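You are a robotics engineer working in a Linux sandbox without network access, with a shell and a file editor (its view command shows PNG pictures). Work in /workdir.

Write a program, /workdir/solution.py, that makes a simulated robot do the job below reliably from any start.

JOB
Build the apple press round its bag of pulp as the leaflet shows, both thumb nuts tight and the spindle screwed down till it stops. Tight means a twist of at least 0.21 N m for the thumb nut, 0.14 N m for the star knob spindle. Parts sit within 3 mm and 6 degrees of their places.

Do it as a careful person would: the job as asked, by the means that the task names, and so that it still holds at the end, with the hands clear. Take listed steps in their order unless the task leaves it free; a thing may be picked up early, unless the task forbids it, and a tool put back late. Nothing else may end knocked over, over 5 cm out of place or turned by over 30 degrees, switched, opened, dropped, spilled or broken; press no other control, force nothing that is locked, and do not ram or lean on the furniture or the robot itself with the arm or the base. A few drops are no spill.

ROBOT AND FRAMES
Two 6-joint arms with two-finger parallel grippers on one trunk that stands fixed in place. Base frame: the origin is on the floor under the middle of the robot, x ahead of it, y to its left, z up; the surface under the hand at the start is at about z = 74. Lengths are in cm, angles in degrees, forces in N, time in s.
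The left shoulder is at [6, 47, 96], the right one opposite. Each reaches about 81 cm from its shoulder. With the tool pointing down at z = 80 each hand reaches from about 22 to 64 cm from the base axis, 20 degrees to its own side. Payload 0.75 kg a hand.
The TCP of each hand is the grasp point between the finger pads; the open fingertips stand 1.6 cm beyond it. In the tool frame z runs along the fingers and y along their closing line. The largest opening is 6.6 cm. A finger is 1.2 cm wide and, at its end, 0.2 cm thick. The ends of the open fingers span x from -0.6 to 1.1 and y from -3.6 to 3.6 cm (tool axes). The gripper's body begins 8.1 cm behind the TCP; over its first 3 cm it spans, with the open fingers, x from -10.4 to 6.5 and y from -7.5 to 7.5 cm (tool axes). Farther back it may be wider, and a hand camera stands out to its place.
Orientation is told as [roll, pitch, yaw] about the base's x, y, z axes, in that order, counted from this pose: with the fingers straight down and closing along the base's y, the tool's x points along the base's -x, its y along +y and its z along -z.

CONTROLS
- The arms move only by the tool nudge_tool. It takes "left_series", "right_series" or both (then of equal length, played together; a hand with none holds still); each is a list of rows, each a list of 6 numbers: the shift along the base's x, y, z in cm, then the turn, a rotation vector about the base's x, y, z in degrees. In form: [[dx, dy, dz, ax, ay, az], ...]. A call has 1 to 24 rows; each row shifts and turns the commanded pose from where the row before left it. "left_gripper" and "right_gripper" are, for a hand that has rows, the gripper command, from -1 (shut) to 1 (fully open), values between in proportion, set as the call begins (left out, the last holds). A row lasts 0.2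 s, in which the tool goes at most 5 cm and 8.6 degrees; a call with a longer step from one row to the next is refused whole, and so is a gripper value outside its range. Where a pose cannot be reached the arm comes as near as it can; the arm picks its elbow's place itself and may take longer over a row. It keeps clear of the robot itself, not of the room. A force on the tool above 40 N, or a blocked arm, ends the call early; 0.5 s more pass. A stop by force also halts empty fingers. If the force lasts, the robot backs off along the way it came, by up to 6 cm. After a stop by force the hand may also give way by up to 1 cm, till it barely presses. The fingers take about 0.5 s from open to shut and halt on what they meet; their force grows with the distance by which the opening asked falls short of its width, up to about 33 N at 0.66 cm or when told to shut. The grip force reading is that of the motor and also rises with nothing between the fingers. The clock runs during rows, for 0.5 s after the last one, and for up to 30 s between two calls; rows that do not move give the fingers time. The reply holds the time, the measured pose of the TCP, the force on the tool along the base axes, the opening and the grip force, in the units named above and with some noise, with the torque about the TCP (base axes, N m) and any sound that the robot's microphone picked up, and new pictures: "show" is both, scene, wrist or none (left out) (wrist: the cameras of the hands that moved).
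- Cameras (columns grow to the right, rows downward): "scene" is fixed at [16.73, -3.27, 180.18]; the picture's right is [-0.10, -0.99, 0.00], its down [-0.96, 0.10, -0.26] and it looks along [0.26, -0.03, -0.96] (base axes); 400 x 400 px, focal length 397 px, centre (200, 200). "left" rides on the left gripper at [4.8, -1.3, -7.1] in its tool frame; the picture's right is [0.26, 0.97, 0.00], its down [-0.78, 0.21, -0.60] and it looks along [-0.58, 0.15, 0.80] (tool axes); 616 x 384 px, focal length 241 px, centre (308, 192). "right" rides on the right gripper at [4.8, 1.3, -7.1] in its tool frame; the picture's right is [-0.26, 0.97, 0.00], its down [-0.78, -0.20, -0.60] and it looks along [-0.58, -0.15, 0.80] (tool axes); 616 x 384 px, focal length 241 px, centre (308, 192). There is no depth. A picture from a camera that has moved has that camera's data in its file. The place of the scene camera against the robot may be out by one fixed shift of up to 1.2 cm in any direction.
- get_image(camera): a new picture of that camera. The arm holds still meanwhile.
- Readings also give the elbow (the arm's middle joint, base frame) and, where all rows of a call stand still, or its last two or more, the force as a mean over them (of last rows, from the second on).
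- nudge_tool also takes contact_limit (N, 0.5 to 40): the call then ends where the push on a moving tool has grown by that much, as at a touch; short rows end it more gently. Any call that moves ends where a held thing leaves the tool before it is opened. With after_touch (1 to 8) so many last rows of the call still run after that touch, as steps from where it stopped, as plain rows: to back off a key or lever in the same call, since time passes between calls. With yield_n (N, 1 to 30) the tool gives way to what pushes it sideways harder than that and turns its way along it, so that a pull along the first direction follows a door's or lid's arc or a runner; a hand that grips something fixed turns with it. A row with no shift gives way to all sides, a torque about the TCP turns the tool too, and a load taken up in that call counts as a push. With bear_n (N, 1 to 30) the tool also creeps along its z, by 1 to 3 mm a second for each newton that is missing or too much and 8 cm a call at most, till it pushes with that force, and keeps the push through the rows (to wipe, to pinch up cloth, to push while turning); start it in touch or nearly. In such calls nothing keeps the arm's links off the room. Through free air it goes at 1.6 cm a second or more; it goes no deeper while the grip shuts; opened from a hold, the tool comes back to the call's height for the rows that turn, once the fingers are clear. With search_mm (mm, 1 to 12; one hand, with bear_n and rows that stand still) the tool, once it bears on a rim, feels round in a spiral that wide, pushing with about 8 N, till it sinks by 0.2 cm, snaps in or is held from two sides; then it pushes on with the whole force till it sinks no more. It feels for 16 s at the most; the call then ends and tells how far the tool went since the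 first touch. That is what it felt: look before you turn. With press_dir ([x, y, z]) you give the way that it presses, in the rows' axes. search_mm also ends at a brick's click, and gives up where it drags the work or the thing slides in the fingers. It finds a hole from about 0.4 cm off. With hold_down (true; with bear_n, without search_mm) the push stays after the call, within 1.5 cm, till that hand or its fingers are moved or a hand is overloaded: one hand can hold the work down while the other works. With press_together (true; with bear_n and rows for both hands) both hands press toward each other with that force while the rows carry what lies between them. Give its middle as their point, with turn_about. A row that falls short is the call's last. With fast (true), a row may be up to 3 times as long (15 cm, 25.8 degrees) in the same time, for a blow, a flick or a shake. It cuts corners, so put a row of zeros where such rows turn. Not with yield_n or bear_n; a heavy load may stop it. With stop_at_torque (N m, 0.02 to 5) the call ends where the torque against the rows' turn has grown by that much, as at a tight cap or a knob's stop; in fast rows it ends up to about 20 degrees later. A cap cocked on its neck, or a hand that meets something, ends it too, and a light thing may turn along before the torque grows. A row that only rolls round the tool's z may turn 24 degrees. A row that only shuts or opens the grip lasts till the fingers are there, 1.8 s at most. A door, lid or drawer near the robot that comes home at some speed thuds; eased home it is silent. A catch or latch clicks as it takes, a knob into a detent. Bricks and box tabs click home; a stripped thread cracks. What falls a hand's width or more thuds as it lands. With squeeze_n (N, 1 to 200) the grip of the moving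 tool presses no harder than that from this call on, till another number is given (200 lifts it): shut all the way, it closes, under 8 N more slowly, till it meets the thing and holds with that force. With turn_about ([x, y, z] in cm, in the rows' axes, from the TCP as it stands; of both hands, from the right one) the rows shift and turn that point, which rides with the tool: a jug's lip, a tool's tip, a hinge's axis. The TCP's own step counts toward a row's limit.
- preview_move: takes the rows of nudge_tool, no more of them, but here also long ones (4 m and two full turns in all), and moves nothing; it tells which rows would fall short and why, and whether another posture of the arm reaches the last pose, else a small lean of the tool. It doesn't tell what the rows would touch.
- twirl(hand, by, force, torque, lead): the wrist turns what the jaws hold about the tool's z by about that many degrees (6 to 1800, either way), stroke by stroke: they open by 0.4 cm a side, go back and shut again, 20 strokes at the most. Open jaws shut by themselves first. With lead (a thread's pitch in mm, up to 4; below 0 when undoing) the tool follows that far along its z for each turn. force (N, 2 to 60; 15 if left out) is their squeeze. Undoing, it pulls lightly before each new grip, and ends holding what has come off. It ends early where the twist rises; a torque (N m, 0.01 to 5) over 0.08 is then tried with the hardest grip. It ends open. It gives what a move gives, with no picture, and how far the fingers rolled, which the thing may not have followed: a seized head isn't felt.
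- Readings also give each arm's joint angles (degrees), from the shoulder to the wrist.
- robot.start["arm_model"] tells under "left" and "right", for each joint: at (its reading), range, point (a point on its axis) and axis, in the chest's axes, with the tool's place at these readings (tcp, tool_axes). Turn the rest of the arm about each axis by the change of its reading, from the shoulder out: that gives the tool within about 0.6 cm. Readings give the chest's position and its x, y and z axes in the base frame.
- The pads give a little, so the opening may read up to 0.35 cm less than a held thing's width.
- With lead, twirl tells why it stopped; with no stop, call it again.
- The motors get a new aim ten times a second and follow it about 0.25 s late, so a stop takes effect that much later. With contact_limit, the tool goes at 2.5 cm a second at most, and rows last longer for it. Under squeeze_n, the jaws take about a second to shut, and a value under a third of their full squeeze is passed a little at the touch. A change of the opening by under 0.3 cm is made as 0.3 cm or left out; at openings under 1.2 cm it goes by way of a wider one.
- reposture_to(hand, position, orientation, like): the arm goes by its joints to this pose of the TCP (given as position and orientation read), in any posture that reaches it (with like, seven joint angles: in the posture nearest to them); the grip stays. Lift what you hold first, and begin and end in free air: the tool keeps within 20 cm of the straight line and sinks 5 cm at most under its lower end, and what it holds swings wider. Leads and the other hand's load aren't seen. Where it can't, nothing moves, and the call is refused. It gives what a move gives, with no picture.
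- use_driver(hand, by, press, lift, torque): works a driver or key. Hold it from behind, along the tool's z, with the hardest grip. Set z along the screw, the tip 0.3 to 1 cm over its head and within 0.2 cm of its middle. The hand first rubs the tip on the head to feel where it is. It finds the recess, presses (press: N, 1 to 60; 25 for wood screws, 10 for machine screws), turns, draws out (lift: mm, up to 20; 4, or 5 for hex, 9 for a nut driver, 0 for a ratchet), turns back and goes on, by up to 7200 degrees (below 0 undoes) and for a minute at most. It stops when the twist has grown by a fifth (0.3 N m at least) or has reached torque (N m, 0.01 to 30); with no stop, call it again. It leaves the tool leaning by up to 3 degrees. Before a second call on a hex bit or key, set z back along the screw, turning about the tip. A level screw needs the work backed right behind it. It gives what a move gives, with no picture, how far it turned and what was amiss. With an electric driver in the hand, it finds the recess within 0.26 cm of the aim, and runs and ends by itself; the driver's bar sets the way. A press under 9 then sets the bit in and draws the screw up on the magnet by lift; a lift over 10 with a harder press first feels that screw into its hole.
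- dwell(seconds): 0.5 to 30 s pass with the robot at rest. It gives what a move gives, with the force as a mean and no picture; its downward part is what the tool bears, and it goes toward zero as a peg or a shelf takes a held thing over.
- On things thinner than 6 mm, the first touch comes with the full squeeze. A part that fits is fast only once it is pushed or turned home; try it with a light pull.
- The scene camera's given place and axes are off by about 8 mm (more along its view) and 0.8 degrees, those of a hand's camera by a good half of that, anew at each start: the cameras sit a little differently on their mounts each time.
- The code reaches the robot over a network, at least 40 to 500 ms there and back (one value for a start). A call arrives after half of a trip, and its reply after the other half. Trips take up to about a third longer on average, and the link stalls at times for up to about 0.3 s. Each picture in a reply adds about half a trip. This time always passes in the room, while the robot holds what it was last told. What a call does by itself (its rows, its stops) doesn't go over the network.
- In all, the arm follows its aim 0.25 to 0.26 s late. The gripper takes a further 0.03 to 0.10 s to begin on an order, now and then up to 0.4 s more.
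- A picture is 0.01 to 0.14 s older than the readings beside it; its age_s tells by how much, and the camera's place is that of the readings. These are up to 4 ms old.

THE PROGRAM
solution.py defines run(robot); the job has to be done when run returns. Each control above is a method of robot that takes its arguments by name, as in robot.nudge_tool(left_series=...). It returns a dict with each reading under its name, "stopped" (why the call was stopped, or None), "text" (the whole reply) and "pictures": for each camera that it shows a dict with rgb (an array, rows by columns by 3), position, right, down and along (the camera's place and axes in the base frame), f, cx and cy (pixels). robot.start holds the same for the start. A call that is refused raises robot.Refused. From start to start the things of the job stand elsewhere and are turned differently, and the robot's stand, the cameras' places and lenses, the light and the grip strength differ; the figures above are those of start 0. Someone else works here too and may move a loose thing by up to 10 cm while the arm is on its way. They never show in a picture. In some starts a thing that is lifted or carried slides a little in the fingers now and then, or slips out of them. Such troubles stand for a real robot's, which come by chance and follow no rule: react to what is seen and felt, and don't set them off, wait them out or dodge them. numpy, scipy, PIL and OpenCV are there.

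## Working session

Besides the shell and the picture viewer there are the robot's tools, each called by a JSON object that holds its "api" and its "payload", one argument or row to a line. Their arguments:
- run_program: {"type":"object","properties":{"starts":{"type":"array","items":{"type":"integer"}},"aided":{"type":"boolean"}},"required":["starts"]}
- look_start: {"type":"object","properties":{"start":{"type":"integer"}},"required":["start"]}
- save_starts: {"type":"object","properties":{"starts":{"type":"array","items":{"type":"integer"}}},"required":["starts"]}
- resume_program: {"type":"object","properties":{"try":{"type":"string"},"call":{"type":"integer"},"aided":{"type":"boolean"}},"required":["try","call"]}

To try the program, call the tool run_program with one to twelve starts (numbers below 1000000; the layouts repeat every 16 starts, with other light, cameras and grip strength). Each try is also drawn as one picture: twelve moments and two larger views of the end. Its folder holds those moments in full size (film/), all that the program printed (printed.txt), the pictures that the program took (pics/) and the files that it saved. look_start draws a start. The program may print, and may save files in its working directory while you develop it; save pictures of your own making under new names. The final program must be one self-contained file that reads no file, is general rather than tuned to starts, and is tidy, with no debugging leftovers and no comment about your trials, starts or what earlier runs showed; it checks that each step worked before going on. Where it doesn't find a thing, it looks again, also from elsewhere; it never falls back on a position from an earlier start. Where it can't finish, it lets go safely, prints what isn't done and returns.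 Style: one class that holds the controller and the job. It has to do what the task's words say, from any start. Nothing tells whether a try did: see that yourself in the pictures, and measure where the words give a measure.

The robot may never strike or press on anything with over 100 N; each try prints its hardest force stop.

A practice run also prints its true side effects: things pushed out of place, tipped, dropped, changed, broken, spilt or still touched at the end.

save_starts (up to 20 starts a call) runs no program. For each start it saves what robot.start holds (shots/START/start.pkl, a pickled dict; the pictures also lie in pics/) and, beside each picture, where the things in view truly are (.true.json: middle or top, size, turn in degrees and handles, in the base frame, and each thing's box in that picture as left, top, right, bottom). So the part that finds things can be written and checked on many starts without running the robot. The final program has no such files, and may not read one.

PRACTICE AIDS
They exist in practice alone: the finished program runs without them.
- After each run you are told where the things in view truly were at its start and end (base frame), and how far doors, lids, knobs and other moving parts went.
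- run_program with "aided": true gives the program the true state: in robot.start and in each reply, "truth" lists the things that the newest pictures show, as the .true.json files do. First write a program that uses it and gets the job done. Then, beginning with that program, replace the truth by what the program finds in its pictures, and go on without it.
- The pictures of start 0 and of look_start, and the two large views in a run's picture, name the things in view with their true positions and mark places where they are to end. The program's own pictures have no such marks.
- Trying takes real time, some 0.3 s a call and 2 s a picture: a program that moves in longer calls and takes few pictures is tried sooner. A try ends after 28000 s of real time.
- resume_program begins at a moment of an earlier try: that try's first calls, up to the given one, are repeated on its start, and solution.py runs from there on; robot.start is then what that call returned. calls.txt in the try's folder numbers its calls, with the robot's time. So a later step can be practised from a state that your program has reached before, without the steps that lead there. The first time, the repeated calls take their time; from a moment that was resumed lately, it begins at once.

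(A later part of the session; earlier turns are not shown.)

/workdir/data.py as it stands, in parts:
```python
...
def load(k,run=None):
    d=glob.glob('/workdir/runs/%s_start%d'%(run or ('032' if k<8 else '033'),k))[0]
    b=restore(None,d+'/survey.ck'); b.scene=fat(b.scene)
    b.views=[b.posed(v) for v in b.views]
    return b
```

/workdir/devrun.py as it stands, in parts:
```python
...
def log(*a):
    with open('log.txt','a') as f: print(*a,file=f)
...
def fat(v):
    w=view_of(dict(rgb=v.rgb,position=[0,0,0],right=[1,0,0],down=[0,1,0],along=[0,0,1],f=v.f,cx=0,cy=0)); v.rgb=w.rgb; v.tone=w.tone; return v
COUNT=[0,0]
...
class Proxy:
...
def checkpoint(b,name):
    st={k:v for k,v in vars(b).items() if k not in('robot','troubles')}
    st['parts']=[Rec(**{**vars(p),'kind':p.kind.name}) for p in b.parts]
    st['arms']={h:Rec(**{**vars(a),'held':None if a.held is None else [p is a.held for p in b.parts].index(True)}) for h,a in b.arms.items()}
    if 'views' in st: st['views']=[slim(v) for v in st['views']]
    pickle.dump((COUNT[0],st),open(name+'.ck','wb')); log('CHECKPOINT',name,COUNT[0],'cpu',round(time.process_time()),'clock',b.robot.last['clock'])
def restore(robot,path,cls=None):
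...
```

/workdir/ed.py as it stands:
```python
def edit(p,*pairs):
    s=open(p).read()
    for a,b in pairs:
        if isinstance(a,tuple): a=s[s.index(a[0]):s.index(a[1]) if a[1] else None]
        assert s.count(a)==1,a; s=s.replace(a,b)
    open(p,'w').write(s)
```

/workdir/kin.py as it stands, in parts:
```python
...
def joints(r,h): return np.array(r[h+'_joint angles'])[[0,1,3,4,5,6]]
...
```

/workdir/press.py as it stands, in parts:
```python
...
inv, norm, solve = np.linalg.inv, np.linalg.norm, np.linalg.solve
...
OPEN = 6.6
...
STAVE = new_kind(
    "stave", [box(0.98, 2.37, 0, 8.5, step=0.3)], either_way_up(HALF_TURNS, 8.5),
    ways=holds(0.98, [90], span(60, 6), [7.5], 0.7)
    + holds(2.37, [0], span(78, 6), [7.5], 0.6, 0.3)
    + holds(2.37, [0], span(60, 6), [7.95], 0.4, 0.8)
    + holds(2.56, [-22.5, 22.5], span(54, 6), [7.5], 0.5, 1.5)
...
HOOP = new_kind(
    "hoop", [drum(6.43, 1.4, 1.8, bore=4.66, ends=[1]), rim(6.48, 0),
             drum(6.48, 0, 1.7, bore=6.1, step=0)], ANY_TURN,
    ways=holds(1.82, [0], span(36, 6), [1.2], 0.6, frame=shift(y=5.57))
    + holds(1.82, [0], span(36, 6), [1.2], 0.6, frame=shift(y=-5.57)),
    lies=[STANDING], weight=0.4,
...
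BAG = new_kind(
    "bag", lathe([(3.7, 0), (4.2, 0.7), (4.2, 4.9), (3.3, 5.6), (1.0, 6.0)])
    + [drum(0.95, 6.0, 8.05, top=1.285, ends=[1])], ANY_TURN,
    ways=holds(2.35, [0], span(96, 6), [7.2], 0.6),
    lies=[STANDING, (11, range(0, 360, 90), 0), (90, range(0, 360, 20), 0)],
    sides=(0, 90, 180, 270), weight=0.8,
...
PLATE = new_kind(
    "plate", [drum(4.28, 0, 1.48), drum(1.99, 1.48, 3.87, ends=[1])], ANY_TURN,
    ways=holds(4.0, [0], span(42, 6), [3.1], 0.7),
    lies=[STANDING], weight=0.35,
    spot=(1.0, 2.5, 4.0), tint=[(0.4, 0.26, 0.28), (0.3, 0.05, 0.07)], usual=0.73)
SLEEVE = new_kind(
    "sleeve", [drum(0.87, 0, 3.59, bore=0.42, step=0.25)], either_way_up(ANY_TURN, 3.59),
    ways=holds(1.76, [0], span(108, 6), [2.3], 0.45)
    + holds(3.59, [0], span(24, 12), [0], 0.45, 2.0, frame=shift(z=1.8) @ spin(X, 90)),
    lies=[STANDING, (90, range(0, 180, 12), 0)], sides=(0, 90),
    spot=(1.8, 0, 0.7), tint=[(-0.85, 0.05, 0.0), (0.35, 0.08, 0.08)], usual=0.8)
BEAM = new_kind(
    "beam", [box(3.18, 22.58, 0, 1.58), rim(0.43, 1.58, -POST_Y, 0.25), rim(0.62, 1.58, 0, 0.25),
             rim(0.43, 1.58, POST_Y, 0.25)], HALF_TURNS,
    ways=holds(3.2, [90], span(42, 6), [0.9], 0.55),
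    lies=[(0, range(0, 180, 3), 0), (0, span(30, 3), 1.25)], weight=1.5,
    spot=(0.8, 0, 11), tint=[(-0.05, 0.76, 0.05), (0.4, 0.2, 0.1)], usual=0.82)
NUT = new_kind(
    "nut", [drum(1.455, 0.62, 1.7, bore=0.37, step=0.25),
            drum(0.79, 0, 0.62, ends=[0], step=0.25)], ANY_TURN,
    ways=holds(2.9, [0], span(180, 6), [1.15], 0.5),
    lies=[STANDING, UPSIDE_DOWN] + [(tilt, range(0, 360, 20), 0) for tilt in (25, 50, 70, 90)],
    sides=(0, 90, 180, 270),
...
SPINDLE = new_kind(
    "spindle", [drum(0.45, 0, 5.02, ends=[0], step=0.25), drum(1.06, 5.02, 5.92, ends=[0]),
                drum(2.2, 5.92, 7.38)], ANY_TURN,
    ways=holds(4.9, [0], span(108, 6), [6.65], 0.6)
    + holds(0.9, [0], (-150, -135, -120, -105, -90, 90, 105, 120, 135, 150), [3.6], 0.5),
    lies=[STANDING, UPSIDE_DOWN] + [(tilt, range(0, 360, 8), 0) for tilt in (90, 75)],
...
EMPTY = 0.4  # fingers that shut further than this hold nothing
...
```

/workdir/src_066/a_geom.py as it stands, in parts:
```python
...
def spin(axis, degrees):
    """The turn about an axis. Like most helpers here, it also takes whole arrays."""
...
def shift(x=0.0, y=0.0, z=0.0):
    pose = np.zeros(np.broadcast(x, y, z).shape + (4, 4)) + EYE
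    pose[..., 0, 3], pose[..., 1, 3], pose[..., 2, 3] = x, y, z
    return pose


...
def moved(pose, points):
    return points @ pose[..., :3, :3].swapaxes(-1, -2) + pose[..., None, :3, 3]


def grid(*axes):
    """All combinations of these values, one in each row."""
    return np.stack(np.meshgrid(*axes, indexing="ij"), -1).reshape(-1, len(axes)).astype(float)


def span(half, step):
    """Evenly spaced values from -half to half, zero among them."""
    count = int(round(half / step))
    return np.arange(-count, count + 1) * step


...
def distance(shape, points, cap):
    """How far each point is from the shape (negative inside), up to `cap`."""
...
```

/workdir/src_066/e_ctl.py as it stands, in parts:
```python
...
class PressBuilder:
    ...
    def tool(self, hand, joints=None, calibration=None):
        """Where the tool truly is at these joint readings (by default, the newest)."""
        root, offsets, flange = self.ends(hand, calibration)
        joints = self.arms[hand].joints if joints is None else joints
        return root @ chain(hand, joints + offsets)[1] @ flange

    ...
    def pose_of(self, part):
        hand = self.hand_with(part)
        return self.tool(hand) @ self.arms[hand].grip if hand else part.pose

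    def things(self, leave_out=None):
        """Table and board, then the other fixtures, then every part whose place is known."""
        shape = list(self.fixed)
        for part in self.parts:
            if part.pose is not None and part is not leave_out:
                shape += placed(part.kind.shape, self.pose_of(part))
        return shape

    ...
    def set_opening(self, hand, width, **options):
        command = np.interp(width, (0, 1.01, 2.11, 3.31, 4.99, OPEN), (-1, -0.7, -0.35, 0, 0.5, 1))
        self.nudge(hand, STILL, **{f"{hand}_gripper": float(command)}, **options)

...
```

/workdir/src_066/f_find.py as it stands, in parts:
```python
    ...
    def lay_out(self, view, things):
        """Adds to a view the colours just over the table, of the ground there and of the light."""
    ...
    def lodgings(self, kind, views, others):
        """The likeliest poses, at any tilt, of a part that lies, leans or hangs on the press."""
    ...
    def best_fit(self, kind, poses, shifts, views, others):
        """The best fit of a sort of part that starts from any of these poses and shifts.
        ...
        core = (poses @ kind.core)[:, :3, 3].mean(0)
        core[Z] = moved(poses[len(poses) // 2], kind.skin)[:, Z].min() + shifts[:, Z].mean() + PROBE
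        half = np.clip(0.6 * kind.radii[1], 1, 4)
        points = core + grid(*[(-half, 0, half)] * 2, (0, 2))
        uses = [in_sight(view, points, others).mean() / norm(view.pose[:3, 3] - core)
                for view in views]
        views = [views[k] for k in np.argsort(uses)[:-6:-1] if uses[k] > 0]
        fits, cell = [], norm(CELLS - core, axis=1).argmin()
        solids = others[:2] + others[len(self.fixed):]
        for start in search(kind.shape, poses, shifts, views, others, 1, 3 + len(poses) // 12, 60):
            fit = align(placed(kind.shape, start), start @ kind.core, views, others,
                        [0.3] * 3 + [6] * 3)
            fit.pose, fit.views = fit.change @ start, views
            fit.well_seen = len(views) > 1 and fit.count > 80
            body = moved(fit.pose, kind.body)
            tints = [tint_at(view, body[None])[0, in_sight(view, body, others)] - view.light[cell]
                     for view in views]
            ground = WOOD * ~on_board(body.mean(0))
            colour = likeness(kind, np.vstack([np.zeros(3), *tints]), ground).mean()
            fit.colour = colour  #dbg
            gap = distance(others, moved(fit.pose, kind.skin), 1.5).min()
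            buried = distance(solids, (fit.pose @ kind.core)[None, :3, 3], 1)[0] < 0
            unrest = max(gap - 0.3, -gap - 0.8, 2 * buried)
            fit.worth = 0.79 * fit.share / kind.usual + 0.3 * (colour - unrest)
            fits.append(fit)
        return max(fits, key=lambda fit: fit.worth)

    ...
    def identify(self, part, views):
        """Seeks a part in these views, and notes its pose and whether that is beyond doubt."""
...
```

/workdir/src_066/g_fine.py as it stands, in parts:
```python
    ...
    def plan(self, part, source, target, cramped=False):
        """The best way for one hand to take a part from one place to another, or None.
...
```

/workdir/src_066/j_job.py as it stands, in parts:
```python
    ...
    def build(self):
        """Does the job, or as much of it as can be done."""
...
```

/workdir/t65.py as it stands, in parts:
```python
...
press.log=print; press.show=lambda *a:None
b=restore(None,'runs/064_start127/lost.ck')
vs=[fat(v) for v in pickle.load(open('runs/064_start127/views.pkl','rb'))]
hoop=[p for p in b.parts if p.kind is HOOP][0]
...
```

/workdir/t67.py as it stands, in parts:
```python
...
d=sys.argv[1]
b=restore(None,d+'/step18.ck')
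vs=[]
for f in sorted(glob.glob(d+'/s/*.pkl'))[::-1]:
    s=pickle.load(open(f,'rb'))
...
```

```bash
cd /workdir; export OMP_NUM_THREADS=1 OPENBLAS_NUM_THREADS=1; cat > t68.py <<'E'
from devrun import *
import glob
press.log=lambda *a:None; press.show=lambda *a:None
d=sys.argv[1]
if d=='lost':
    b=restore(None,'runs/064_start127/lost.ck')
    vs=[fat(v) for v in pickle.load(open('runs/064_start127/views.pkl','rb'))][:8]
    hoop=[p for p in b.parts if p.kind is HOOP][0]; hoop.looks=2; b.identify(hoop,vs[:4])
else:
    b=restore(None,d+'/step18.ck'); vs=[]
    for f in sorted(glob.glob(d+'/s/*.pkl'))[::-1]:
        s=pickle.load(open(f,'rb'))
        if s['kind']!='spindle': break
        for v in s['views']:
            if v.pose[2,3]>15 and norm(v.pose[:2,3])<40 and all(norm(v.pose[:3,3]-w.pose[:3,3])>4 for w in vs): vs.append(fat(v))
others=b.things()
for v in vs: b.lay_out(v,others[2:])
tilts=grid(span(24,6),span(24,6))
for kind in SLEEVE,NUT,SPINDLE,STAVE,PLATE,BAG,HOOP,BEAM:
    t=time.time(); out=[]
    for pose in islice(b.lodgings(kind,vs,others),12):
        core = shift(*(pose @ kind.core)[:3, 3])
        f=b.best_fit(kind,core @ spin(X, tilts[:, 0]) @ spin(Y, tilts[:, 1]) @ inv(core) @ pose,grid(span(1.2, 0.2), span(1.2, 0.2), np.arange(-0.4, 2, 0.2)),vs,others)
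        if f.count>35: out.append((round(float(f.worth),2),f.count,len(f.views),round(float(f.colour),2),(f.pose@kind.middle)[:3,3].round(0).tolist()))
    print(d[-4:],kind.name,sorted(out)[::-1][:2],round(time.time()-t),flush=True)
E
python t68.py lost > oa.txt & for k in 130 131 133; do python t68.py runs/066_start$k > o$k.txt & done; wait; cat oa.txt o13?.txt; rm oa.txt o13?.txt
```

```text
lost sleeve [(0.81, 337, 5, 0.02, [-13.0, -10.0, 3.0]), (0.58, 190, 5, 0.11, [-6.0, -4.0, 8.0])] 65
lost nut [(0.55, 290, 5, 0.13, [-7.0, -3.0, 6.0]), (0.55, 287, 5, 0.11, [-6.0, -4.0, 6.0])] 65
lost spindle [(0.67, 254, 5, 0.07, [-5.0, -6.0, 5.0]), (0.66, 240, 5, 0.08, [-6.0, -4.0, 6.0])] 69
lost stave [(0.53, 393, 5, 0.24, [13.0, 4.0, 2.0]), (0.49, 310, 5, 0.2, [-5.0, -6.0, 9.0])] 58
lost plate [(0.72, 227, 5, 0.08, [-2.0, -7.0, 7.0]), (0.65, 287, 5, 0.06, [-2.0, -7.0, 7.0])] 68
lost bag [(0.78, 98, 5, 0.04, [-1.0, -6.0, 7.0]), (0.67, 165, 5, 0.03, [-2.0, -8.0, 8.0])] 67
lost hoop [(1.05, 722, 5, 0.38, [-2.0, -8.0, 8.0]), (1.03, 612, 5, 0.32, [-2.0, -8.0, 8.0])] 63
lost beam [(0.37, 488, 5, 0.13, [-8.0, -2.0, 9.0]), (0.36, 811, 5, 0.23, [-10.0, -5.0, 5.0])] 33
t130 sleeve [(0.7, 72, 3, 0.01, [8.0, -17.0, 1.0]), (0.49, 179, 4, 0.09, [2.0, -2.0, 19.0])] 50
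t130 nut [(0.68, 121, 5, 0.35, [3.0, 1.0, 12.0]), (0.65, 105, 3, 0.43, [4.0, 1.0, 12.0])] 46
t130 spindle [(0.58, 154, 2, 0.16, [1.0, 1.0, 14.0]), (0.52, 371, 5, 0.28, [5.0, -6.0, 19.0])] 68
t130 stave [(0.62, 232, 2, 0.65, [13.0, -6.0, 4.0]), (0.53, 157, 2, 0.0, [-5.0, 13.0, 19.0])] 49
t130 plate [(0.48, 380, 5, 0.2, [5.0, 1.0, 15.0]), (0.44, 178, 2, 0.09, [-5.0, 13.0, 18.0])] 62
t130 bag [(0.44, 141, 5, 0.04, [4.0, 4.0, 14.0]), (0.42, 289, 5, 0.04, [6.0, -6.0, 19.0])] 65
t130 hoop [(0.67, 314, 3, 0.18, [8.0, -2.0, 9.0]), (0.6, 440, 5, 0.23, [6.0, -6.0, 14.0])] 68
t130 beam [(0.5, 308, 3, 0.03, [10.0, -5.0, 5.0]), (0.46, 326, 2, 0.03, [11.0, -7.0, 4.0])] 49
t131 sleeve [(0.71, 70, 2, 0.3, [0.0, -8.0, 13.0]), (0.51, 277, 5, 0.03, [4.0, 4.0, 18.0])] 49
t131 nut [(0.98, 206, 5, 0.68, [-0.0, -10.0, 18.0]), (0.65, 163, 4, 0.05, [-2.0, -7.0, 14.0])] 50
t131 spindle [(0.49, 476, 5, 0.09, [5.0, 1.0, 18.0]), (0.47, 442, 5, 0.14, [6.0, 3.0, 18.0])] 66
t131 stave [(0.55, 320, 5, 0.46, [8.0, 6.0, 12.0]), (0.51, 343, 5, 0.37, [8.0, 2.0, 12.0])] 62
t131 plate [(0.48, 385, 5, 0.23, [6.0, 6.0, 15.0]), (0.47, 348, 5, 0.16, [4.0, 4.0, 16.0])] 60
t131 bag [(0.49, 233, 4, 0.03, [8.0, -1.0, 16.0]), (0.47, 326, 5, 0.03, [8.0, 4.0, 16.0])] 64
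t131 hoop [(0.57, 689, 5, 0.16, [7.0, 2.0, 15.0]), (0.51, 568, 5, 0.11, [5.0, 7.0, 15.0])] 72
t131 beam [(0.44, 275, 3, 0.04, [8.0, -4.0, 12.0]), (0.37, 595, 4, 0.05, [6.0, 2.0, 19.0])] 55
t133 sleeve [(0.6, 143, 5, 0.02, [1.0, 5.0, 15.0]), (0.54, 135, 4, 0.02, [1.0, -8.0, 15.0])] 54
t133 nut [(0.8, 172, 5, 0.39, [0.0, -10.0, 18.0]), (0.63, 115, 5, 0.06, [-1.0, 1.0, 15.0])] 58
t133 spindle [(0.64, 306, 5, 0.33, [-0.0, 0.0, 19.0]), (0.56, 293, 4, 0.13, [10.0, 2.0, 14.0])] 65
t133 stave [(0.59, 258, 5, 0.32, [7.0, 2.0, 14.0]), (0.58, 151, 5, 0.04, [-1.0, -3.0, 14.0])] 64
t133 plate [(0.5, 424, 5, 0.29, [5.0, 1.0, 18.0]), (0.47, 465, 5, 0.26, [7.0, 2.0, 19.0])] 65
t133 bag [(0.55, 216, 5, 0.07, [9.0, -2.0, 16.0]), (0.51, 292, 5, 0.06, [8.0, -5.0, 16.0])] 66
t133 hoop [(0.75, 244, 3, 0.13, [9.0, 2.0, 11.0]), (0.64, 462, 5, 0.24, [3.0, -5.0, 14.0])] 79
t133 beam [(0.63, 178, 5, 0.09, [-0.0, 1.0, 14.0]), (0.51, 275, 3, 0.36, [0.0, -6.0, 14.0])] 42
```

```bash
cd /workdir; export OMP_NUM_THREADS=1 OPENBLAS_NUM_THREADS=1; cat > t69.py <<'E'
from devrun import *
import glob
press.log=lambda *a:print('   ',*a) if a[0]=='identify' else None; press.show=lambda *a:None
d=sys.argv[1]
L=open(d+'/log.txt').read().split('\n')
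for step in range(10,19):
    b=restore(None,d+'/step%d.ck'%step)
    i=[k for k,l in enumerate(L) if l.startswith('CHECKPOINT step%d '%step)][0]
    n=int([l for l in L[:i] if l.startswith('  [s')][-1].split()[0][2:])
    s=pickle.load(open(d+'/s/%03d.pkl'%n,'rb')); vs=[fat(v) for v in s['views']]
    part=min((p for p in b.parts if p.kind.name==s['kind'] and p.pose is not None),key=lambda p:norm((p.pose-s['pose'])[:3,3]))
    print(step,part.kind.name,(part.pose@part.kind.middle)[:3,3].round(2)); part.looks=1; b.identify(part,vs)
E
python t69.py runs/066_start130
python - <<'E'
from ed import edit
edit('src/f_find.py',('''        solids = others[:2] + others[len(self.fixed):]
''',''),(("            gap = distance(others, moved(fit.pose, kind.skin), 1.5).min()","            fit.worth ="),'''            surface = moved(fit.pose, kind.skin)
            gap = distance(others, surface, 1.5).min()
            buried = (distance(others[:2], (fit.pose @ kind.core)[None, :3, 3], 1)[0] < 0
                      or np.median(distance(others[len(self.fixed):], surface, 1)) < 0.15)
            unrest = max(gap - 0.3, -gap - 0.8, 2 * buried)
'''))
E
./build.sh; python t69.py runs/066_start130;  python t69.py runs/066_start133
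```

```text
10 hoop [-0.06  0.01 11.49]
    identify hoop True True w 1.04 s 0.78 c 0.54 372 2 [-0.07  0.01 11.49] [ 0. -0.  1.]
11 bag [-0.02 -0.03  7.5 ]
    identify bag True True w 0.95 s 0.62 c 0.55 85 2 [ 0.18 -0.02  7.48] [-0.05 -0.    1.  ]
12 plate [ 0.01  0.06 11.16]
    identify plate False False w 0.63 s 0.49 c 0.34 133 2 [ 0.06  1.24 11.79] [-0.01  0.    1.  ]
13 sleeve [ 0.1   9.8  13.41]
    identify sleeve True True w 1.09 s 0.85 c 0.85 99 2 [ 0.1   9.79 13.41] [-0.  0.  1.]
14 sleeve [-0.05 -9.83 13.47]
    identify sleeve True True w 1.08 s 0.84 c 0.85 111 2 [-0.05 -9.83 13.46] [-0.01 -0.    1.  ]
15 beam [-0.1  -0.14 15.94]
    identify beam True True w 0.94 s 0.72 c 0.80 220 2 [-0.1  -0.14 15.93] [0.01 0.01 1.  ]
16 nut [-0.01  9.82 17.72]
    identify nut True True w 0.97 s 0.79 c 0.56 168 2 [-0.01  9.82 17.72] [-0.01 -0.    1.  ]
17 nut [ 0.01 -9.82 17.71]
    identify nut True True w 0.96 s 0.76 c 0.62 157 2 [ 0.03 -9.83 17.69] [-0.01  0.02  1.  ]
18 spindle [-0.03 -0.02 16.88]
    identify spindle True False w 0.84 s 0.53 c 0.54 147 2 [-0.21 -0.04 16.91] [-0.03  0.01  1.  ]
undefined set() unused set()
unknown attrs set() 2098 lines
10 hoop [-0.06  0.01 11.49]
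    identify hoop True True w 1.04 s 0.78 c 0.54 372 2 [-0.07  0.01 11.49] [ 0. -0.  1.]
11 bag [-0.02 -0.03  7.5 ]
    identify bag True True w 0.95 s 0.62 c 0.55 85 2 [ 0.18 -0.02  7.48] [-0.05 -0.    1.  ]
12 plate [ 0.01  0.06 11.16]
    identify plate True True w 0.98 s 0.79 c 0.46 143 2 [ 0.01  0.07 11.16] [0.01 0.01 1.  ]
13 sleeve [ 0.1   9.8  13.41]
    identify sleeve True True w 1.09 s 0.85 c 0.85 99 2 [ 0.1   9.79 13.41] [-0.  0.  1.]
14 sleeve [-0.05 -9.83 13.47]
    identify sleeve True True w 1.08 s 0.84 c 0.85 111 2 [-0.05 -9.83 13.46] [-0.01 -0.    1.  ]
15 beam [-0.1  -0.14 15.94]
    identify beam True True w 0.94 s 0.72 c 0.80 220 2 [-0.1  -0.14 15.93] [0.01 0.01 1.  ]
16 nut [-0.01  9.82 17.72]
    identify nut True True w 0.97 s 0.79 c 0.56 168 2 [-0.01  9.82 17.72] [-0.01 -0.    1.  ]
17 nut [ 0.01 -9.82 17.71]
    identify nut True True w 0.96 s 0.76 c 0.62 157 2 [ 0.03 -9.83 17.69] [-0.01  0.02  1.  ]
18 spindle [-0.03 -0.02 16.88]
    identify spindle True False w 0.84 s 0.53 c 0.54 147 2 [-0.21 -0.04 16.91] [-0.03  0.01  1.  ]
10 hoop [-0.01  0.01 11.47]
    identify hoop True True w 0.96 s 0.73 c 0.48 364 2 [-0.01  0.   11.46] [-0. -0.  1.]
11 bag [-0.04 -0.02  7.48]
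    identify bag True True w 0.96 s 0.66 c 0.44 86 2 [ 0.06 -0.01  7.47] [-0.02 -0.    1.  ]
12 plate [ 0.03 -0.07 11.13]
    identify plate True True w 0.94 s 0.78 c 0.34 143 2 [ 0.03 -0.08 11.13] [ 0. -0.  1.]
13 sleeve [-0.03  9.85 13.49]
    identify sleeve True False w 0.90 s 0.77 c 0.45 111 2 [-0.03  9.86 13.48] [0.02 0.   1.  ]
14 sleeve [-0.09 -9.82 13.47]
    identify sleeve True False w 0.87 s 0.81 c 0.25 111 2 [-0.09 -9.82 13.47] [-0.02  0.01  1.  ]
15 beam [ 0.07  0.04 16.05]
    identify beam True True w 1.03 s 0.80 c 0.85 223 2 [ 0.06  0.04 16.03] [ 0.03 -0.    1.  ]
16 nut [ 0.01  9.82 17.72]
    identify nut True True w 0.96 s 0.78 c 0.58 162 2 [ 0.02  9.81 17.72] [-0.01  0.01  1.  ]
17 nut [ 0.02 -9.8  17.69]
    identify nut True True w 0.99 s 0.78 c 0.66 156 2 [ 0.03 -9.8  17.69] [-0.02  0.02  1.  ]
18 spindle [-0.06  0.   16.88]
    identify spindle True False w 0.86 s 0.54 c 0.58 139 2 [-0.01  0.06 16.89] [-0.    0.01  1.  ]
```

```bash
cd /workdir; cat > faulty.py <<'E'
from devrun import *
class Faulty(PressBuilder):
    """Practice only: lets parts fall on their way, to exercise the recovery."""
    def setup(s,odds):
        s.rng=np.random.default_rng(int(abs(s.arms['left'].joints.sum()+s.arms['right'].joints.sum())*1e4)); s.pending=None; s.had=[]; s.odds=odds; return s
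    def deliver(s,plan):
        part=s.arms[plan.hand].held
        if norm(plan.goal[:2,3])<11 and not any(p is part for p in s.had):
            s.had.append(part)
            if s.rng.random()<s.odds.get(part.kind.name,0): s.pending=plan.hand
        super().deliver(plan)
    def run_through(s,hand,stops):
        arm=s.arms[hand]
        if getattr(s,'pending',None)==hand and arm.held is not None and len(stops):
            s.pending=None; pts=np.array([arm.joints]+list(stops))
            L=np.r_[0,np.cumsum(norm(np.diff(s.tool(hand,pts)[:,:3,3],axis=0),axis=1))]; at=L[-1]*s.rng.uniform(0.35,1)
            k=np.searchsorted(L,at); point=pts[k-1]+(pts[k]-pts[k-1])*(at-L[k-1])/(L[k]-L[k-1])
            super().run_through(hand,list(pts[1:k])+[point])
            log('DROP',arm.held.kind.name,(s.pose_of(arm.held)@arm.held.kind.middle)[:3,3].round(1),'call',COUNT[0])
            held=arm.held; had=s.had; s.had=[]
            s.set_opening(hand,min(arm.width+1.5,OPEN)); s.set_opening(hand,0)
            if arm.width<EMPTY: checkpoint(s,'drop%d'%COUNT[0])
            s.had=had
            raise RuntimeError('let fall for practice')
        super().run_through(hand,stops)
E
cat > solution.py <<'E'
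import sys; sys.path.insert(0,'/workdir')
from faulty import *
@guard
def run(robot):
    b=Faulty(Proxy(robot)).setup(dict(stave=0.1,hoop=0.4,bag=0.4,plate=0.5,sleeve=0.35,beam=0.5,nut=0.5,spindle=0.8))
    b.build()
E
python - <<'E'
import re
s=open('/workdir/devrun.py').read()
s=s.replace("if k not in('robot','troubles')}","if k not in('robot','troubles','had')}")
open('/workdir/devrun.py','w').write(s)
E
python -c "import faulty"; cp -r src src_067
```

```text
(no output)
```

{"api": "run_program", "payload": {
  "starts": [140,141,142,143,144,145,146,147,148,149],
  "aided": true
}}

```text
start 140: the program ran to its end; ended at 4319 s after 1968 calls; force stops 0; side effects: none; picture: runs/067_start140/film.png
truly, at the start (base frame, cm): stave middle [61.5, 26.0, 79.1], turned -90.0 degrees; stave middle [61.5, 20.2, 79.1], turned -90.0 degrees; stave middle [61.5, 14.4, 79.1], turned -90.0 degrees; stave middle [61.5, 8.6, 79.1], turned -90.0 degrees; stave middle [53.0, 26.0, 79.1], turned -90.0 degrees; stave middle [53.0, 20.2, 79.1], turned -90.0 degrees; stave middle [53.0, 14.4, 79.1], turned -90.0 degrees; stave middle [53.0, 8.6, 79.1], turned -90.0 degrees; stave middle [44.5, 26.0, 79.1], turned -90.0 degrees; stave middle [44.5, 20.2, 79.1], turned -90.0 degrees; steel hoop middle [43.5, -29.5, 75.8], turned -90.0 degrees; apple pulp bag middle [46.7, -51.3, 78.1], turned -17.0 degrees; pressing plate middle [55.5, -27.0, 76.8], turned -90.0 degrees; cross beam middle [63.5, -34.0, 76.9], turned -90.0 degrees; black sleeve middle [31.8, -2.3, 74.8], turned 94.0 degrees; black sleeve middle [35.3, -10.7, 76.7], turned -118.0 degrees
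truly, at the end (base frame, cm): stave middle [58.0, -9.7, 81.7], turned -108.0 degrees; stave middle [53.0, -13.3, 81.7], turned 180.0 degrees; stave middle [49.9, -12.3, 81.7], turned -37.0 degrees; stave middle [49.8, -3.7, 81.7], turned -144.0 degrees; stave middle [48.0, -9.5, 81.7], turned -73.0 degrees; stave middle [47.9, -6.3, 81.7], turned -108.0 degrees; steel hoop middle [52.9, -8.0, 85.5], turned 7.0 degrees; apple pulp bag middle [53.0, -8.0, 81.5], turned 32.0 degrees; pressing plate middle [53.0, -7.9, 85.2], turned -90.0 degrees; cross beam middle [53.0, -8.0, 90.1], turned -90.0 degrees; thumb nut middle [53.0, 1.8, 91.7], turned -152.0 degrees; thumb nut middle [53.0, -17.8, 91.7], turned 170.0 degrees; star knob spindle middle [53.0, -8.0, 90.9], turned -99.0 degrees
Trouble: let fall for practice.
Trouble: let fall for practice.
Trouble: let fall for practice.
Trouble: let fall for practice.
Trouble: let fall for practice.
The press is built, the nuts are tight and the spindle is screwed down.

start 141: the program ran to its end; ended at 625 s after 188 calls; force stops 0; side effects: none; picture: runs/067_start141/film.png
truly, at the start (base frame, cm): stave middle [61.5, 26.0, 79.1], turned -90.0 degrees; stave middle [61.5, 20.2, 79.1], turned -90.0 degrees; stave middle [61.5, 14.4, 79.1], turned -90.0 degrees; stave middle [61.5, 8.6, 79.1], turned -90.0 degrees; stave middle [53.0, 26.0, 79.1], turned -90.0 degrees; stave middle [53.0, 20.2, 79.1], turned -90.0 degrees; stave middle [53.0, 14.4, 79.1], turned -90.0 degrees; stave middle [53.0, 8.6, 79.1], turned -90.0 degrees; stave middle [44.5, 26.0, 79.1], turned -90.0 degrees; stave middle [44.5, 20.2, 79.1], turned -90.0 degrees; steel hoop middle [40.5, -33.1, 75.8],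 turned 76.0 degrees; apple pulp bag middle [43.1, -51.9, 78.0], turned 13.0 degrees; pressing plate middle [55.5, -27.0, 76.8], turned -90.0 degrees; cross beam middle [63.5, -34.0, 76.9], turned -90.0 degrees; black sleeve middle [35.9, -9.3, 76.7], turned 12.0 degrees; black sleeve middle [36.2, -3.1, 76.7], turned -68.0 degrees
truly, at the end (base frame, cm): stave middle [40.2, -10.0, 76.1], turned -141.0 degrees; stave middle [61.5, 20.2, 79.1], turned -90.0 degrees; stave middle [61.5, 14.4, 79.1], turned -90.0 degrees; stave middle [61.5, 8.6, 79.1], turned -90.0 degrees; stave middle [53.0, 26.0, 79.1], turned -90.0 degrees; stave middle [53.0, 20.2, 79.1], turned -90.0 degrees; stave middle [53.0, 14.4, 79.1], turned -90.0 degrees; stave middle [53.0, 8.6, 79.1], turned -90.0 degrees; stave middle [44.5, 26.0, 79.1], turned -90.0 degrees; stave middle [44.5, 20.2, 79.1], turned -90.0 degrees; steel hoop middle [40.5, -33.1, 75.8], turned 76.0 degrees; apple pulp bag middle [43.1, -51.9, 78.0], turned 13.0 degrees; pressing plate middle [55.5, -27.0, 76.8], turned -90.0 degrees; cross beam middle [63.5, -34.0, 76.9], turned -90.0 degrees; black sleeve middle [35.9, -9.3, 76.7], turned 12.0 degrees; black sleeve middle [36.2, -3.1, 76.7], turned -68.0 degrees
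Trouble: let fall for practice.
Stopped: the stave is nowhere to be seen. Not done: stave, stave, stave, stave, stave, stave, stave, stave, stave, stave, hoop, bag, plate, sleeve, sleeve, beam, nut, nut, spindle.

start 142: the program ran to its end; ended at 3685 s after 1961 calls; force stops 0; side effects: press nut1 was dropped, not set down; press bag was dropped, not set down; press plate was dropped, not set down; press nut0 was dropped, not set down; picture: runs/067_start142/film.png
truly, at the start (base frame, cm): stave middle [61.5, 31.0, 79.1], turned -90.0 degrees; stave middle [61.5, 25.2, 79.1], turned -90.0 degrees; stave middle [61.5, 19.4, 79.1], turned -90.0 degrees; stave middle [61.5, 13.6, 79.1], turned -90.0 degrees; stave middle [53.0, 31.0, 79.1], turned -90.0 degrees; stave middle [53.0, 25.2, 79.1], turned -90.0 degrees; stave middle [53.0, 19.4, 79.1], turned -90.0 degrees; stave middle [53.0, 13.6, 79.1], turned -90.0 degrees; stave middle [44.5, 31.0, 79.1], turned -90.0 degrees; stave middle [44.5, 25.2, 79.1], turned -90.0 degrees; steel hoop middle [39.3, -26.9, 75.8], turned -69.0 degrees; apple pulp bag middle [53.4, -49.5, 78.0], turned 62.0 degrees; pressing plate middle [55.5, -22.0, 76.8], turned -90.0 degrees; cross beam middle [63.5, -29.0, 76.9], turned -90.0 degrees; black sleeve middle [56.1, 14.6, 76.7], turned -44.0 degrees; black sleeve middle [36.1, 28.2, 76.7], turned 2.0 degrees
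truly, at the end (base frame, cm): stave middle [58.0, -4.6, 81.7], turned -108.0 degrees; stave middle [56.1, -7.3, 81.7], turned -144.0 degrees; stave middle [52.9, -8.4, 81.7], turned -180.0 degrees; stave middle [49.9, -7.4, 81.7], turned -36.0 degrees; stave middle [49.8, 1.3, 81.7], turned -144.0 degrees; stave middle [48.0, -4.7, 81.7], turned -72.0 degrees; stave middle [47.9, -1.3, 81.7], turned -108.0 degrees; steel hoop middle [52.9, -3.0, 85.5], turned 35.0 degrees; apple pulp bag middle [52.9, -3.0, 81.5], turned 148.0 degrees; pressing plate middle [52.9, -3.0, 85.2], turned -63.0 degrees; cross beam middle [53.0, -3.0, 90.1], turned -90.0 degrees; thumb nut middle [53.0, 6.8, 91.7], turned 134.0 degrees; thumb nut middle [52.9, -12.8, 91.7], turned 167.0 degrees; star knob spindle middle [53.0, -3.0, 90.9], turned 131.0 degrees
Trouble: the stave has slid in the fingers.
Trouble: let fall for practice.
Trouble: let fall for practice.
Trouble: let fall for practice.
Trouble: the right arm stopped short: stopped in row 9 (right hand): the held thing left the tool; the commanded pose is now the measured one.
Trouble: let fall for practice.
Trouble: let fall for practice.
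Trouble: let fall for practice.
Trouble: let fall for practice.
The press is built, the nuts are tight and the spindle is screwed down.

start 143: the program ran to its end; ended at 3179 s after 1656 calls; force stops 0; side effects: none; picture: runs/067_start143/film.png
truly, at the start (base frame, cm): stave middle [56.5, 26.0, 79.1], turned -90.0 degrees; stave middle [56.5, 20.2, 79.1], turned -90.0 degrees; stave middle [56.5, 14.4, 79.1], turned -90.0 degrees; stave middle [56.5, 8.6, 79.1], turned -90.0 degrees; stave middle [48.0, 26.0, 79.1], turned -90.0 degrees; stave middle [48.0, 20.2, 79.1], turned -90.0 degrees; stave middle [48.0, 14.4, 79.1], turned -90.0 degrees; stave middle [48.0, 8.6, 79.1], turned -90.0 degrees; stave middle [39.5, 26.0, 79.1], turned -90.0 degrees; stave middle [39.5, 20.2, 79.1], turned -90.0 degrees; steel hoop middle [32.6, -34.0, 75.8], turned 118.0 degrees; apple pulp bag middle [41.7, -52.5, 78.0], turned -157.0 degrees; pressing plate middle [50.5, -27.0, 76.8], turned -90.0 degrees; cross beam middle [58.5, -34.0, 76.9], turned -90.0 degrees; black sleeve middle [53.4, 14.0, 76.7], turned -106.0 degrees; black sleeve middle [35.3, -18.4, 76.7], turned 85.0 degrees
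truly, at the end (base frame, cm): stave middle [53.0, -9.6, 81.7], turned -106.0 degrees; stave middle [53.0, -6.4, 81.7], turned -72.0 degrees; stave middle [51.1, -12.3, 81.7], turned -144.0 degrees; stave middle [47.9, -13.3, 81.7], turned 180.0 degrees; stave middle [48.0, -2.6, 81.7], turned 0.0 degrees; stave middle [44.9, -12.3, 81.7], turned -36.0 degrees; stave middle [44.8, -3.7, 81.7], turned -144.0 degrees; stave middle [42.9, -9.7, 81.7], turned -72.0 degrees; stave middle [42.9, -6.3, 81.7], turned 71.0 degrees; steel hoop middle [47.9, -7.9, 85.5], turned -174.0 degrees; apple pulp bag middle [47.9, -7.9, 81.5], turned -58.0 degrees; pressing plate middle [47.9, -7.9, 85.2], turned -70.0 degrees; cross beam middle [47.9, -8.1, 90.1], turned -90.0 degrees; black sleeve middle [47.9, 1.8, 87.5], turned -120.0 degrees; black sleeve middle [48.0, -17.8, 87.5], turned 32.0 degrees; thumb nut middle [48.0, 1.8, 91.7], turned -93.0 degrees
Trouble: let fall for practice.
Trouble: the nut has slid in the fingers.
Trouble: let fall for practice.
Trouble: the right arm stopped short: stopped in row 8 (right hand): the held thing left the tool; the commanded pose is now the measured one.
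The press is built, the nuts are tight and the spindle is screwed down.

start 144: the program ran to its end; ended at 642 s after 188 calls; force stops 0; side effects: none; picture: runs/067_start144/film.png
truly, at the start (base frame, cm): stave middle [56.5, 26.0, 79.1], turned -90.0 degrees; stave middle [56.5, 20.2, 79.1], turned -90.0 degrees; stave middle [56.5, 14.4, 79.1], turned -90.0 degrees; stave middle [56.5, 8.6, 79.1], turned -90.0 degrees; stave middle [48.0, 26.0, 79.1], turned -90.0 degrees; stave middle [48.0, 20.2, 79.1], turned -90.0 degrees; stave middle [48.0, 14.4, 79.1], turned -90.0 degrees; stave middle [48.0, 8.6, 79.1], turned -90.0 degrees; stave middle [39.5, 26.0, 79.1], turned -90.0 degrees; stave middle [39.5, 20.2, 79.1], turned -90.0 degrees; steel hoop middle [32.5, -29.8, 75.8], turned 12.0 degrees; apple pulp bag middle [41.0, -44.1, 78.9], turned -95.0 degrees; pressing plate middle [50.5, -27.0, 76.8], turned -90.0 degrees; cross beam middle [58.5, -34.0, 76.9], turned -90.0 degrees; black sleeve middle [31.5, 12.4, 76.7], turned 36.0 degrees; black sleeve middle [27.7, -2.3, 74.8], turned -91.0 degrees
truly, at the end (base frame, cm): stave middle [55.2, 16.8, 78.2], turned -32.0 degrees; stave middle [57.0, 20.8, 79.3], turned -89.0 degrees; stave middle [56.8, 14.4, 79.2], turned -90.0 degrees; stave middle [56.5, 8.6, 79.1], turned -90.0 degrees; stave middle [48.0, 26.0, 79.1], turned -90.0 degrees; stave middle [48.0, 20.2, 79.1], turned -90.0 degrees; stave middle [48.0, 14.4, 79.1], turned -90.0 degrees; stave middle [48.1, 8.6, 79.1], turned -90.0 degrees; stave middle [39.5, 26.0, 79.1], turned -90.0 degrees; stave middle [39.5, 20.2, 79.1], turned -90.0 degrees; steel hoop middle [32.5, -29.8, 75.8], turned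 13.0 degrees; apple pulp bag middle [41.0, -44.1, 78.9], turned -95.0 degrees; pressing plate middle [50.5, -27.0, 76.8], turned -90.0 degrees; cross beam middle [58.5, -34.0, 76.9], turned -90.0 degrees; black sleeve middle [31.5, 12.4, 76.7], turned 36.0 degrees; black sleeve middle [27.7, -2.3, 74.8], turned -91.0 degrees
Trouble: let fall for practice.
Stopped: the stave is nowhere to be seen. Not done: stave, stave, stave, stave, stave, stave, stave, stave, stave, stave, hoop, bag, plate, sleeve, sleeve, beam, nut, nut, spindle.

start 145: the program ran to its end; ended at 1244 s after 446 calls; force stops 0; side effects: none; picture: runs/067_start145/film.png
truly, at the start (base frame, cm): stave middle [56.5, 36.0, 79.1], turned -90.0 degrees; stave middle [56.5, 30.2, 79.1], turned -90.0 degrees; stave middle [56.5, 24.4, 79.1], turned -90.0 degrees; stave middle [56.5, 18.6, 79.1], turned -90.0 degrees; stave middle [48.0, 36.0, 79.1], turned -90.0 degrees; stave middle [48.0, 30.2, 79.1], turned -90.0 degrees; stave middle [48.0, 24.4, 79.1], turned -90.0 degrees; stave middle [48.0, 18.6, 79.1], turned -90.0 degrees; stave middle [39.5, 36.0, 79.1], turned -90.0 degrees; stave middle [39.5, 30.2, 79.1], turned -90.0 degrees; steel hoop middle [38.5, -19.5, 75.8], turned -90.0 degrees; apple pulp bag middle [36.6, -33.9, 78.9], turned -48.0 degrees; pressing plate middle [50.5, -17.0, 76.8], turned -90.0 degrees; cross beam middle [58.5, -24.0, 76.9], turned -90.0 degrees; black sleeve middle [34.3, 20.4, 76.7], turned -57.0 degrees; black sleeve middle [52.4, 18.6, 76.7], turned 25.0 degrees
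truly, at the end (base frame, cm): stave middle [53.4, 0.2, 81.8], turned -108.0 degrees; stave middle [53.0, 3.6, 81.7], turned 108.0 degrees; stave middle [51.1, -2.3, 81.7], turned -145.0 degrees; stave middle [51.1, 6.3, 81.7], turned -36.0 degrees; stave middle [44.5, 26.1, 76.1], turned 147.0 degrees; stave middle [48.0, 30.2, 79.1], turned -90.0 degrees; stave middle [48.0, 24.4, 79.1], turned -90.0 degrees; stave middle [48.0, 18.6, 79.1], turned -90.0 degrees; stave middle [39.5, 36.0, 79.1], turned -90.0 degrees; stave middle [39.5, 30.2, 79.1], turned -90.0 degrees; steel hoop middle [38.5, -19.5, 75.8], turned -90.0 degrees; apple pulp bag middle [36.6, -33.9, 78.9], turned -49.0 degrees; pressing plate middle [50.5, -17.0, 76.8], turned -90.0 degrees; cross beam middle [58.5, -24.0, 76.9], turned -90.0 degrees; black sleeve middle [34.3, 20.4, 76.7], turned -57.0 degrees; black sleeve middle [52.4, 18.6, 76.7], turned 25.0 degrees
Trouble: let fall for practice.
Trouble: the fingers have missed the stave.
Trouble: the stave isn't where it was.
Trouble: the stave isn't where it was.
Trouble: neither hand can take the stave to its place.
Trouble: the stave isn't where it was.
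Stopped: the stave is nowhere to be seen. Not done: stave, stave, stave, stave, stave, stave, hoop, bag, plate, sleeve, sleeve, beam, nut, nut, spindle.

start 146: the program ran to its end; ended at 3378 s after 1925 calls; force stops 0; side effects: none; picture: runs/067_start146/film.png
truly, at the start (base frame, cm): stave middle [61.5, 26.0, 79.1], turned -90.0 degrees; stave middle [61.5, 20.2, 79.1], turned -90.0 degrees; stave middle [61.5, 14.4, 79.1], turned -90.0 degrees; stave middle [61.5, 8.6, 79.1], turned -90.0 degrees; stave middle [53.0, 26.0, 79.1], turned -90.0 degrees; stave middle [53.0, 20.2, 79.1], turned -90.0 degrees; stave middle [53.0, 14.4, 79.1], turned -90.0 degrees; stave middle [53.0, 8.6, 79.1], turned -90.0 degrees; stave middle [44.5, 26.0, 79.1], turned -90.0 degrees; stave middle [44.5, 20.2, 79.1], turned -90.0 degrees; steel hoop middle [43.5, -29.5, 75.8], turned -90.0 degrees; apple pulp bag middle [43.5, -41.8, 78.9], turned -90.0 degrees; pressing plate middle [55.5, -27.0, 76.8], turned -90.0 degrees; cross beam middle [63.5, -34.0, 76.9], turned -90.0 degrees; black sleeve middle [66.5, 24.0, 76.7], turned -162.0 degrees; black sleeve middle [48.7, 11.6, 76.7], turned -64.0 degrees
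truly, at the end (base frame, cm): stave middle [58.0, -9.6, 81.7], turned -107.0 degrees; stave middle [58.0, -6.4, 81.7], turned -72.0 degrees; stave middle [56.0, -12.3, 81.7], turned -144.0 degrees; stave middle [52.9, -13.3, 81.7], turned 180.0 degrees; stave middle [53.0, -2.8, 81.7], turned 0.0 degrees; stave middle [49.8, -12.3, 81.7], turned -36.0 degrees; stave middle [49.8, -3.7, 81.7], turned -145.0 degrees; stave middle [48.0, -9.7, 81.7], turned -73.0 degrees; stave middle [47.9, -6.3, 81.7], turned -107.0 degrees; steel hoop middle [53.1, -8.0, 85.5], turned -161.0 degrees; apple pulp bag middle [52.9, -8.0, 81.5], turned -43.0 degrees; pressing plate middle [52.9, -8.0, 85.2], turned 30.0 degrees; cross beam middle [53.0, -8.0, 90.1], turned -90.0 degrees; black sleeve middle [53.0, 1.9, 87.5], turned -145.0 degrees; thumb nut middle [53.0, 1.8, 91.7], turned -5.0 degrees; thumb nut middle [53.0, -17.8, 91.7], turned -81.0 degrees
Trouble: let fall for practice.
Trouble: the right arm stopped short: stopped in row 5 (right hand): the held thing left the tool; the commanded pose is now the measured one.
Trouble: let fall for practice.
Trouble: the right arm stopped short: stopped in row 5 (right hand): the held thing left the tool; the commanded pose is now the measured one.
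Trouble: let fall for practice.
Trouble: let fall for practice.
Trouble: let fall for practice.
Trouble: let fall for practice.
The press is built, the nuts are tight and the spindle is screwed down.

start 147: the program ran to its end; ended at 1978 s after 989 calls; force stops 0; side effects: none; picture: runs/067_start147/film.png
truly, at the start (base frame, cm): stave middle [56.5, 26.0, 79.1], turned -90.0 degrees; stave middle [56.5, 20.2, 79.1], turned -90.0 degrees; stave middle [56.5, 14.4, 79.1], turned -90.0 degrees; stave middle [56.5, 8.6, 79.1], turned -90.0 degrees; stave middle [48.0, 26.0, 79.1], turned -90.0 degrees; stave middle [48.0, 20.2, 79.1], turned -90.0 degrees; stave middle [48.0, 14.4, 79.1], turned -90.0 degrees; stave middle [48.0, 8.6, 79.1], turned -90.0 degrees; stave middle [39.5, 26.0, 79.1], turned -90.0 degrees; stave middle [39.5, 20.2, 79.1], turned -90.0 degrees; steel hoop middle [38.5, -29.5, 75.8], turned -90.0 degrees; apple pulp bag middle [36.9, -51.9, 78.0], turned 19.0 degrees; pressing plate middle [50.5, -27.0, 76.8], turned -90.0 degrees; cross beam middle [58.5, -34.0, 76.9], turned -90.0 degrees; black sleeve middle [33.3, -0.2, 76.7], turned -68.0 degrees; black sleeve middle [61.5, 4.3, 76.7], turned -130.0 degrees
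truly, at the end (base frame, cm): stave middle [53.0, -9.6, 81.7], turned -108.0 degrees; stave middle [53.0, -6.4, 81.7], turned -72.0 degrees; stave middle [51.1, -12.3, 81.7], turned -144.0 degrees; stave middle [48.0, -13.3, 81.7], turned -180.0 degrees; stave middle [48.0, -2.7, 81.7], turned -1.0 degrees; stave middle [44.9, -12.3, 81.7], turned -36.0 degrees; stave middle [44.9, -3.7, 81.7], turned -144.0 degrees; stave middle [43.0, -9.6, 81.7], turned -71.0 degrees; stave middle [42.9, -6.4, 81.7], turned 72.0 degrees; steel hoop middle [47.9, -8.0, 85.5], turned -30.0 degrees; apple pulp bag middle [48.0, -8.0, 81.5], turned 128.0 degrees; pressing plate middle [46.5, -11.5, 88.2], turned -72.0 degrees; cross beam middle [58.5, -34.0, 76.9], turned -90.0 degrees; black sleeve middle [33.3, -0.2, 76.7], turned -68.0 degrees; black sleeve middle [61.5, 4.3, 76.7], turned -130.0 degrees; thumb nut middle [33.0, 24.0, 75.7], turned -90.0 degrees
Trouble: the stave has slid in the fingers.
Trouble: the bag isn't where it was.
Trouble: let fall for practice.
Trouble: neither hand can take the plate to its place.
Trouble: neither hand can take the plate to its place.
Trouble: neither hand can take the plate to its place.
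Trouble: neither hand can take the plate to its place.
Trouble: neither hand can take the plate to its place.
Trouble: neither hand can take the plate to its place.
Trouble: neither hand can take the plate to its place.
Trouble: neither hand can take the plate to its place.
Trouble: neither hand can take the plate to its place.
Trouble: neither hand can take the plate to its place.
Trouble: neither hand can take the plate to its place.
Trouble: neither hand can take the plate to its place.
Trouble: neither hand can take the plate to its place.
Stopped: the plate won't go into its place. Not done: plate, sleeve, sleeve, beam, nut, nut, spindle.

start 148: the program ran to its end; ended at 2422 s after 1047 calls; force stops 0; side effects: none; picture: runs/067_start148/film.png
truly, at the start (base frame, cm): stave middle [61.5, 31.0, 79.1], turned -90.0 degrees; stave middle [61.5, 25.2, 79.1], turned -90.0 degrees; stave middle [61.5, 19.4, 79.1], turned -90.0 degrees; stave middle [61.5, 13.6, 79.1], turned -90.0 degrees; stave middle [53.0, 31.0, 79.1], turned -90.0 degrees; stave middle [53.0, 25.2, 79.1], turned -90.0 degrees; stave middle [53.0, 19.4, 79.1], turned -90.0 degrees; stave middle [53.0, 13.6, 79.1], turned -90.0 degrees; stave middle [44.5, 31.0, 79.1], turned -90.0 degrees; stave middle [44.5, 25.2, 79.1], turned -90.0 degrees; steel hoop middle [38.7, -25.7, 75.8], turned -170.0 degrees; apple pulp bag middle [41.8, -39.4, 78.9], turned 6.0 degrees; pressing plate middle [55.5, -22.0, 76.8], turned -90.0 degrees; cross beam middle [63.5, -29.0, 76.9], turned -90.0 degrees; black sleeve middle [32.7, 4.8, 74.8], turned 89.0 degrees; black sleeve middle [36.3, 32.9, 76.7], turned -111.0 degrees
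truly, at the end (base frame, cm): stave middle [58.0, -4.6, 81.7], turned -108.0 degrees; stave middle [58.0, -1.4, 81.7], turned -73.0 degrees; stave middle [56.1, -7.3, 81.7], turned 38.0 degrees; stave middle [56.1, 1.3, 81.7], turned -35.0 degrees; stave middle [53.0, -8.3, 81.7], turned 179.0 degrees; stave middle [53.0, 2.3, 81.7], turned -2.0 degrees; stave middle [49.9, -7.2, 81.7], turned -36.0 degrees; stave middle [49.9, 1.4, 81.7], turned -144.0 degrees; stave middle [48.0, -4.6, 81.7], turned -70.0 degrees; stave middle [47.9, -1.3, 81.7], turned 72.0 degrees; steel hoop middle [53.0, -2.9, 85.5], turned -73.0 degrees; apple pulp bag middle [53.0, -3.1, 81.5], turned -72.0 degrees; pressing plate middle [35.9, -5.2, 77.6], turned -114.0 degrees; cross beam middle [63.5, -29.0, 76.9], turned -90.0 degrees; black sleeve middle [32.7, 4.8, 74.8], turned 89.0 degrees; black sleeve middle [36.3, 32.9, 76.7], turned -111.0 degrees
Trouble: let fall for practice.
Trouble: let fall for practice.
Stopped: the plate is nowhere to be seen. Not done: plate, sleeve, sleeve, beam, nut, nut, spindle.

start 149: the program ran to its end; ended at 1934 s after 710 calls; force stops 0; side effects: none; picture: runs/067_start149/film.png
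truly, at the start (base frame, cm): stave middle [61.5, 26.0, 79.1], turned -90.0 degrees; stave middle [61.5, 20.2, 79.1], turned -90.0 degrees; stave middle [61.5, 14.4, 79.1], turned -90.0 degrees; stave middle [61.5, 8.6, 79.1], turned -90.0 degrees; stave middle [53.0, 26.0, 79.1], turned -90.0 degrees; stave middle [53.0, 20.2, 79.1], turned -90.0 degrees; stave middle [53.0, 14.4, 79.1], turned -90.0 degrees; stave middle [53.0, 8.6, 79.1], turned -90.0 degrees; stave middle [44.5, 26.0, 79.1], turned -90.0 degrees; stave middle [44.5, 20.2, 79.1], turned -90.0 degrees; steel hoop middle [41.9, -34.0, 75.8], turned -177.0 degrees; apple pulp bag middle [42.7, -52.1, 78.0], turned -40.0 degrees; pressing plate middle [55.5, -27.0, 76.8], turned -90.0 degrees; cross beam middle [63.5, -34.0, 76.9], turned -90.0 degrees; black sleeve middle [39.9, 5.1, 76.7], turned 156.0 degrees; black sleeve middle [69.8, 20.5, 74.8], turned 91.0 degrees
truly, at the end (base frame, cm): stave middle [58.0, -9.6, 81.7], turned -108.0 degrees; stave middle [58.0, -6.3, 81.7], turned -72.0 degrees; stave middle [56.1, -12.3, 81.7], turned -144.0 degrees; stave middle [56.1, -3.7, 81.7], turned -35.0 degrees; stave middle [44.9, 12.9, 76.1], turned 103.0 degrees; stave middle [53.0, 20.2, 79.1], turned -90.0 degrees; stave middle [53.0, 14.4, 79.1], turned -90.0 degrees; stave middle [53.0, 8.6, 79.1], turned -90.0 degrees; stave middle [44.5, 26.0, 79.1], turned -90.0 degrees; stave middle [44.5, 20.2, 79.1], turned -90.0 degrees; steel hoop middle [41.9, -34.0, 75.8], turned -177.0 degrees; apple pulp bag middle [42.7, -52.1, 78.0], turned -40.0 degrees; pressing plate middle [55.5, -27.0, 76.8], turned -90.0 degrees; cross beam middle [63.5, -34.0, 76.9], turned -90.0 degrees;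 black sleeve middle [39.9, 5.1, 76.7], turned 156.0 degrees; black sleeve middle [69.8, 20.5, 74.8], turned 91.0 degrees
Trouble: let fall for practice.
Trouble: neither hand can take the stave to its place.
Trouble: neither hand can take the stave to its place.
Trouble: the stave isn't where it was.
Trouble: the fingers have missed the stave.
Trouble: neither hand can take the stave to its place.
Trouble: neither hand can take the stave to its place.
Trouble: neither hand can take the stave to its place.
Stopped: the stave is nowhere to be seen. Not done: stave, stave, stave, stave, stave, stave, hoop, bag, plate, sleeve, sleeve, beam, nut, nut, spindle.
```

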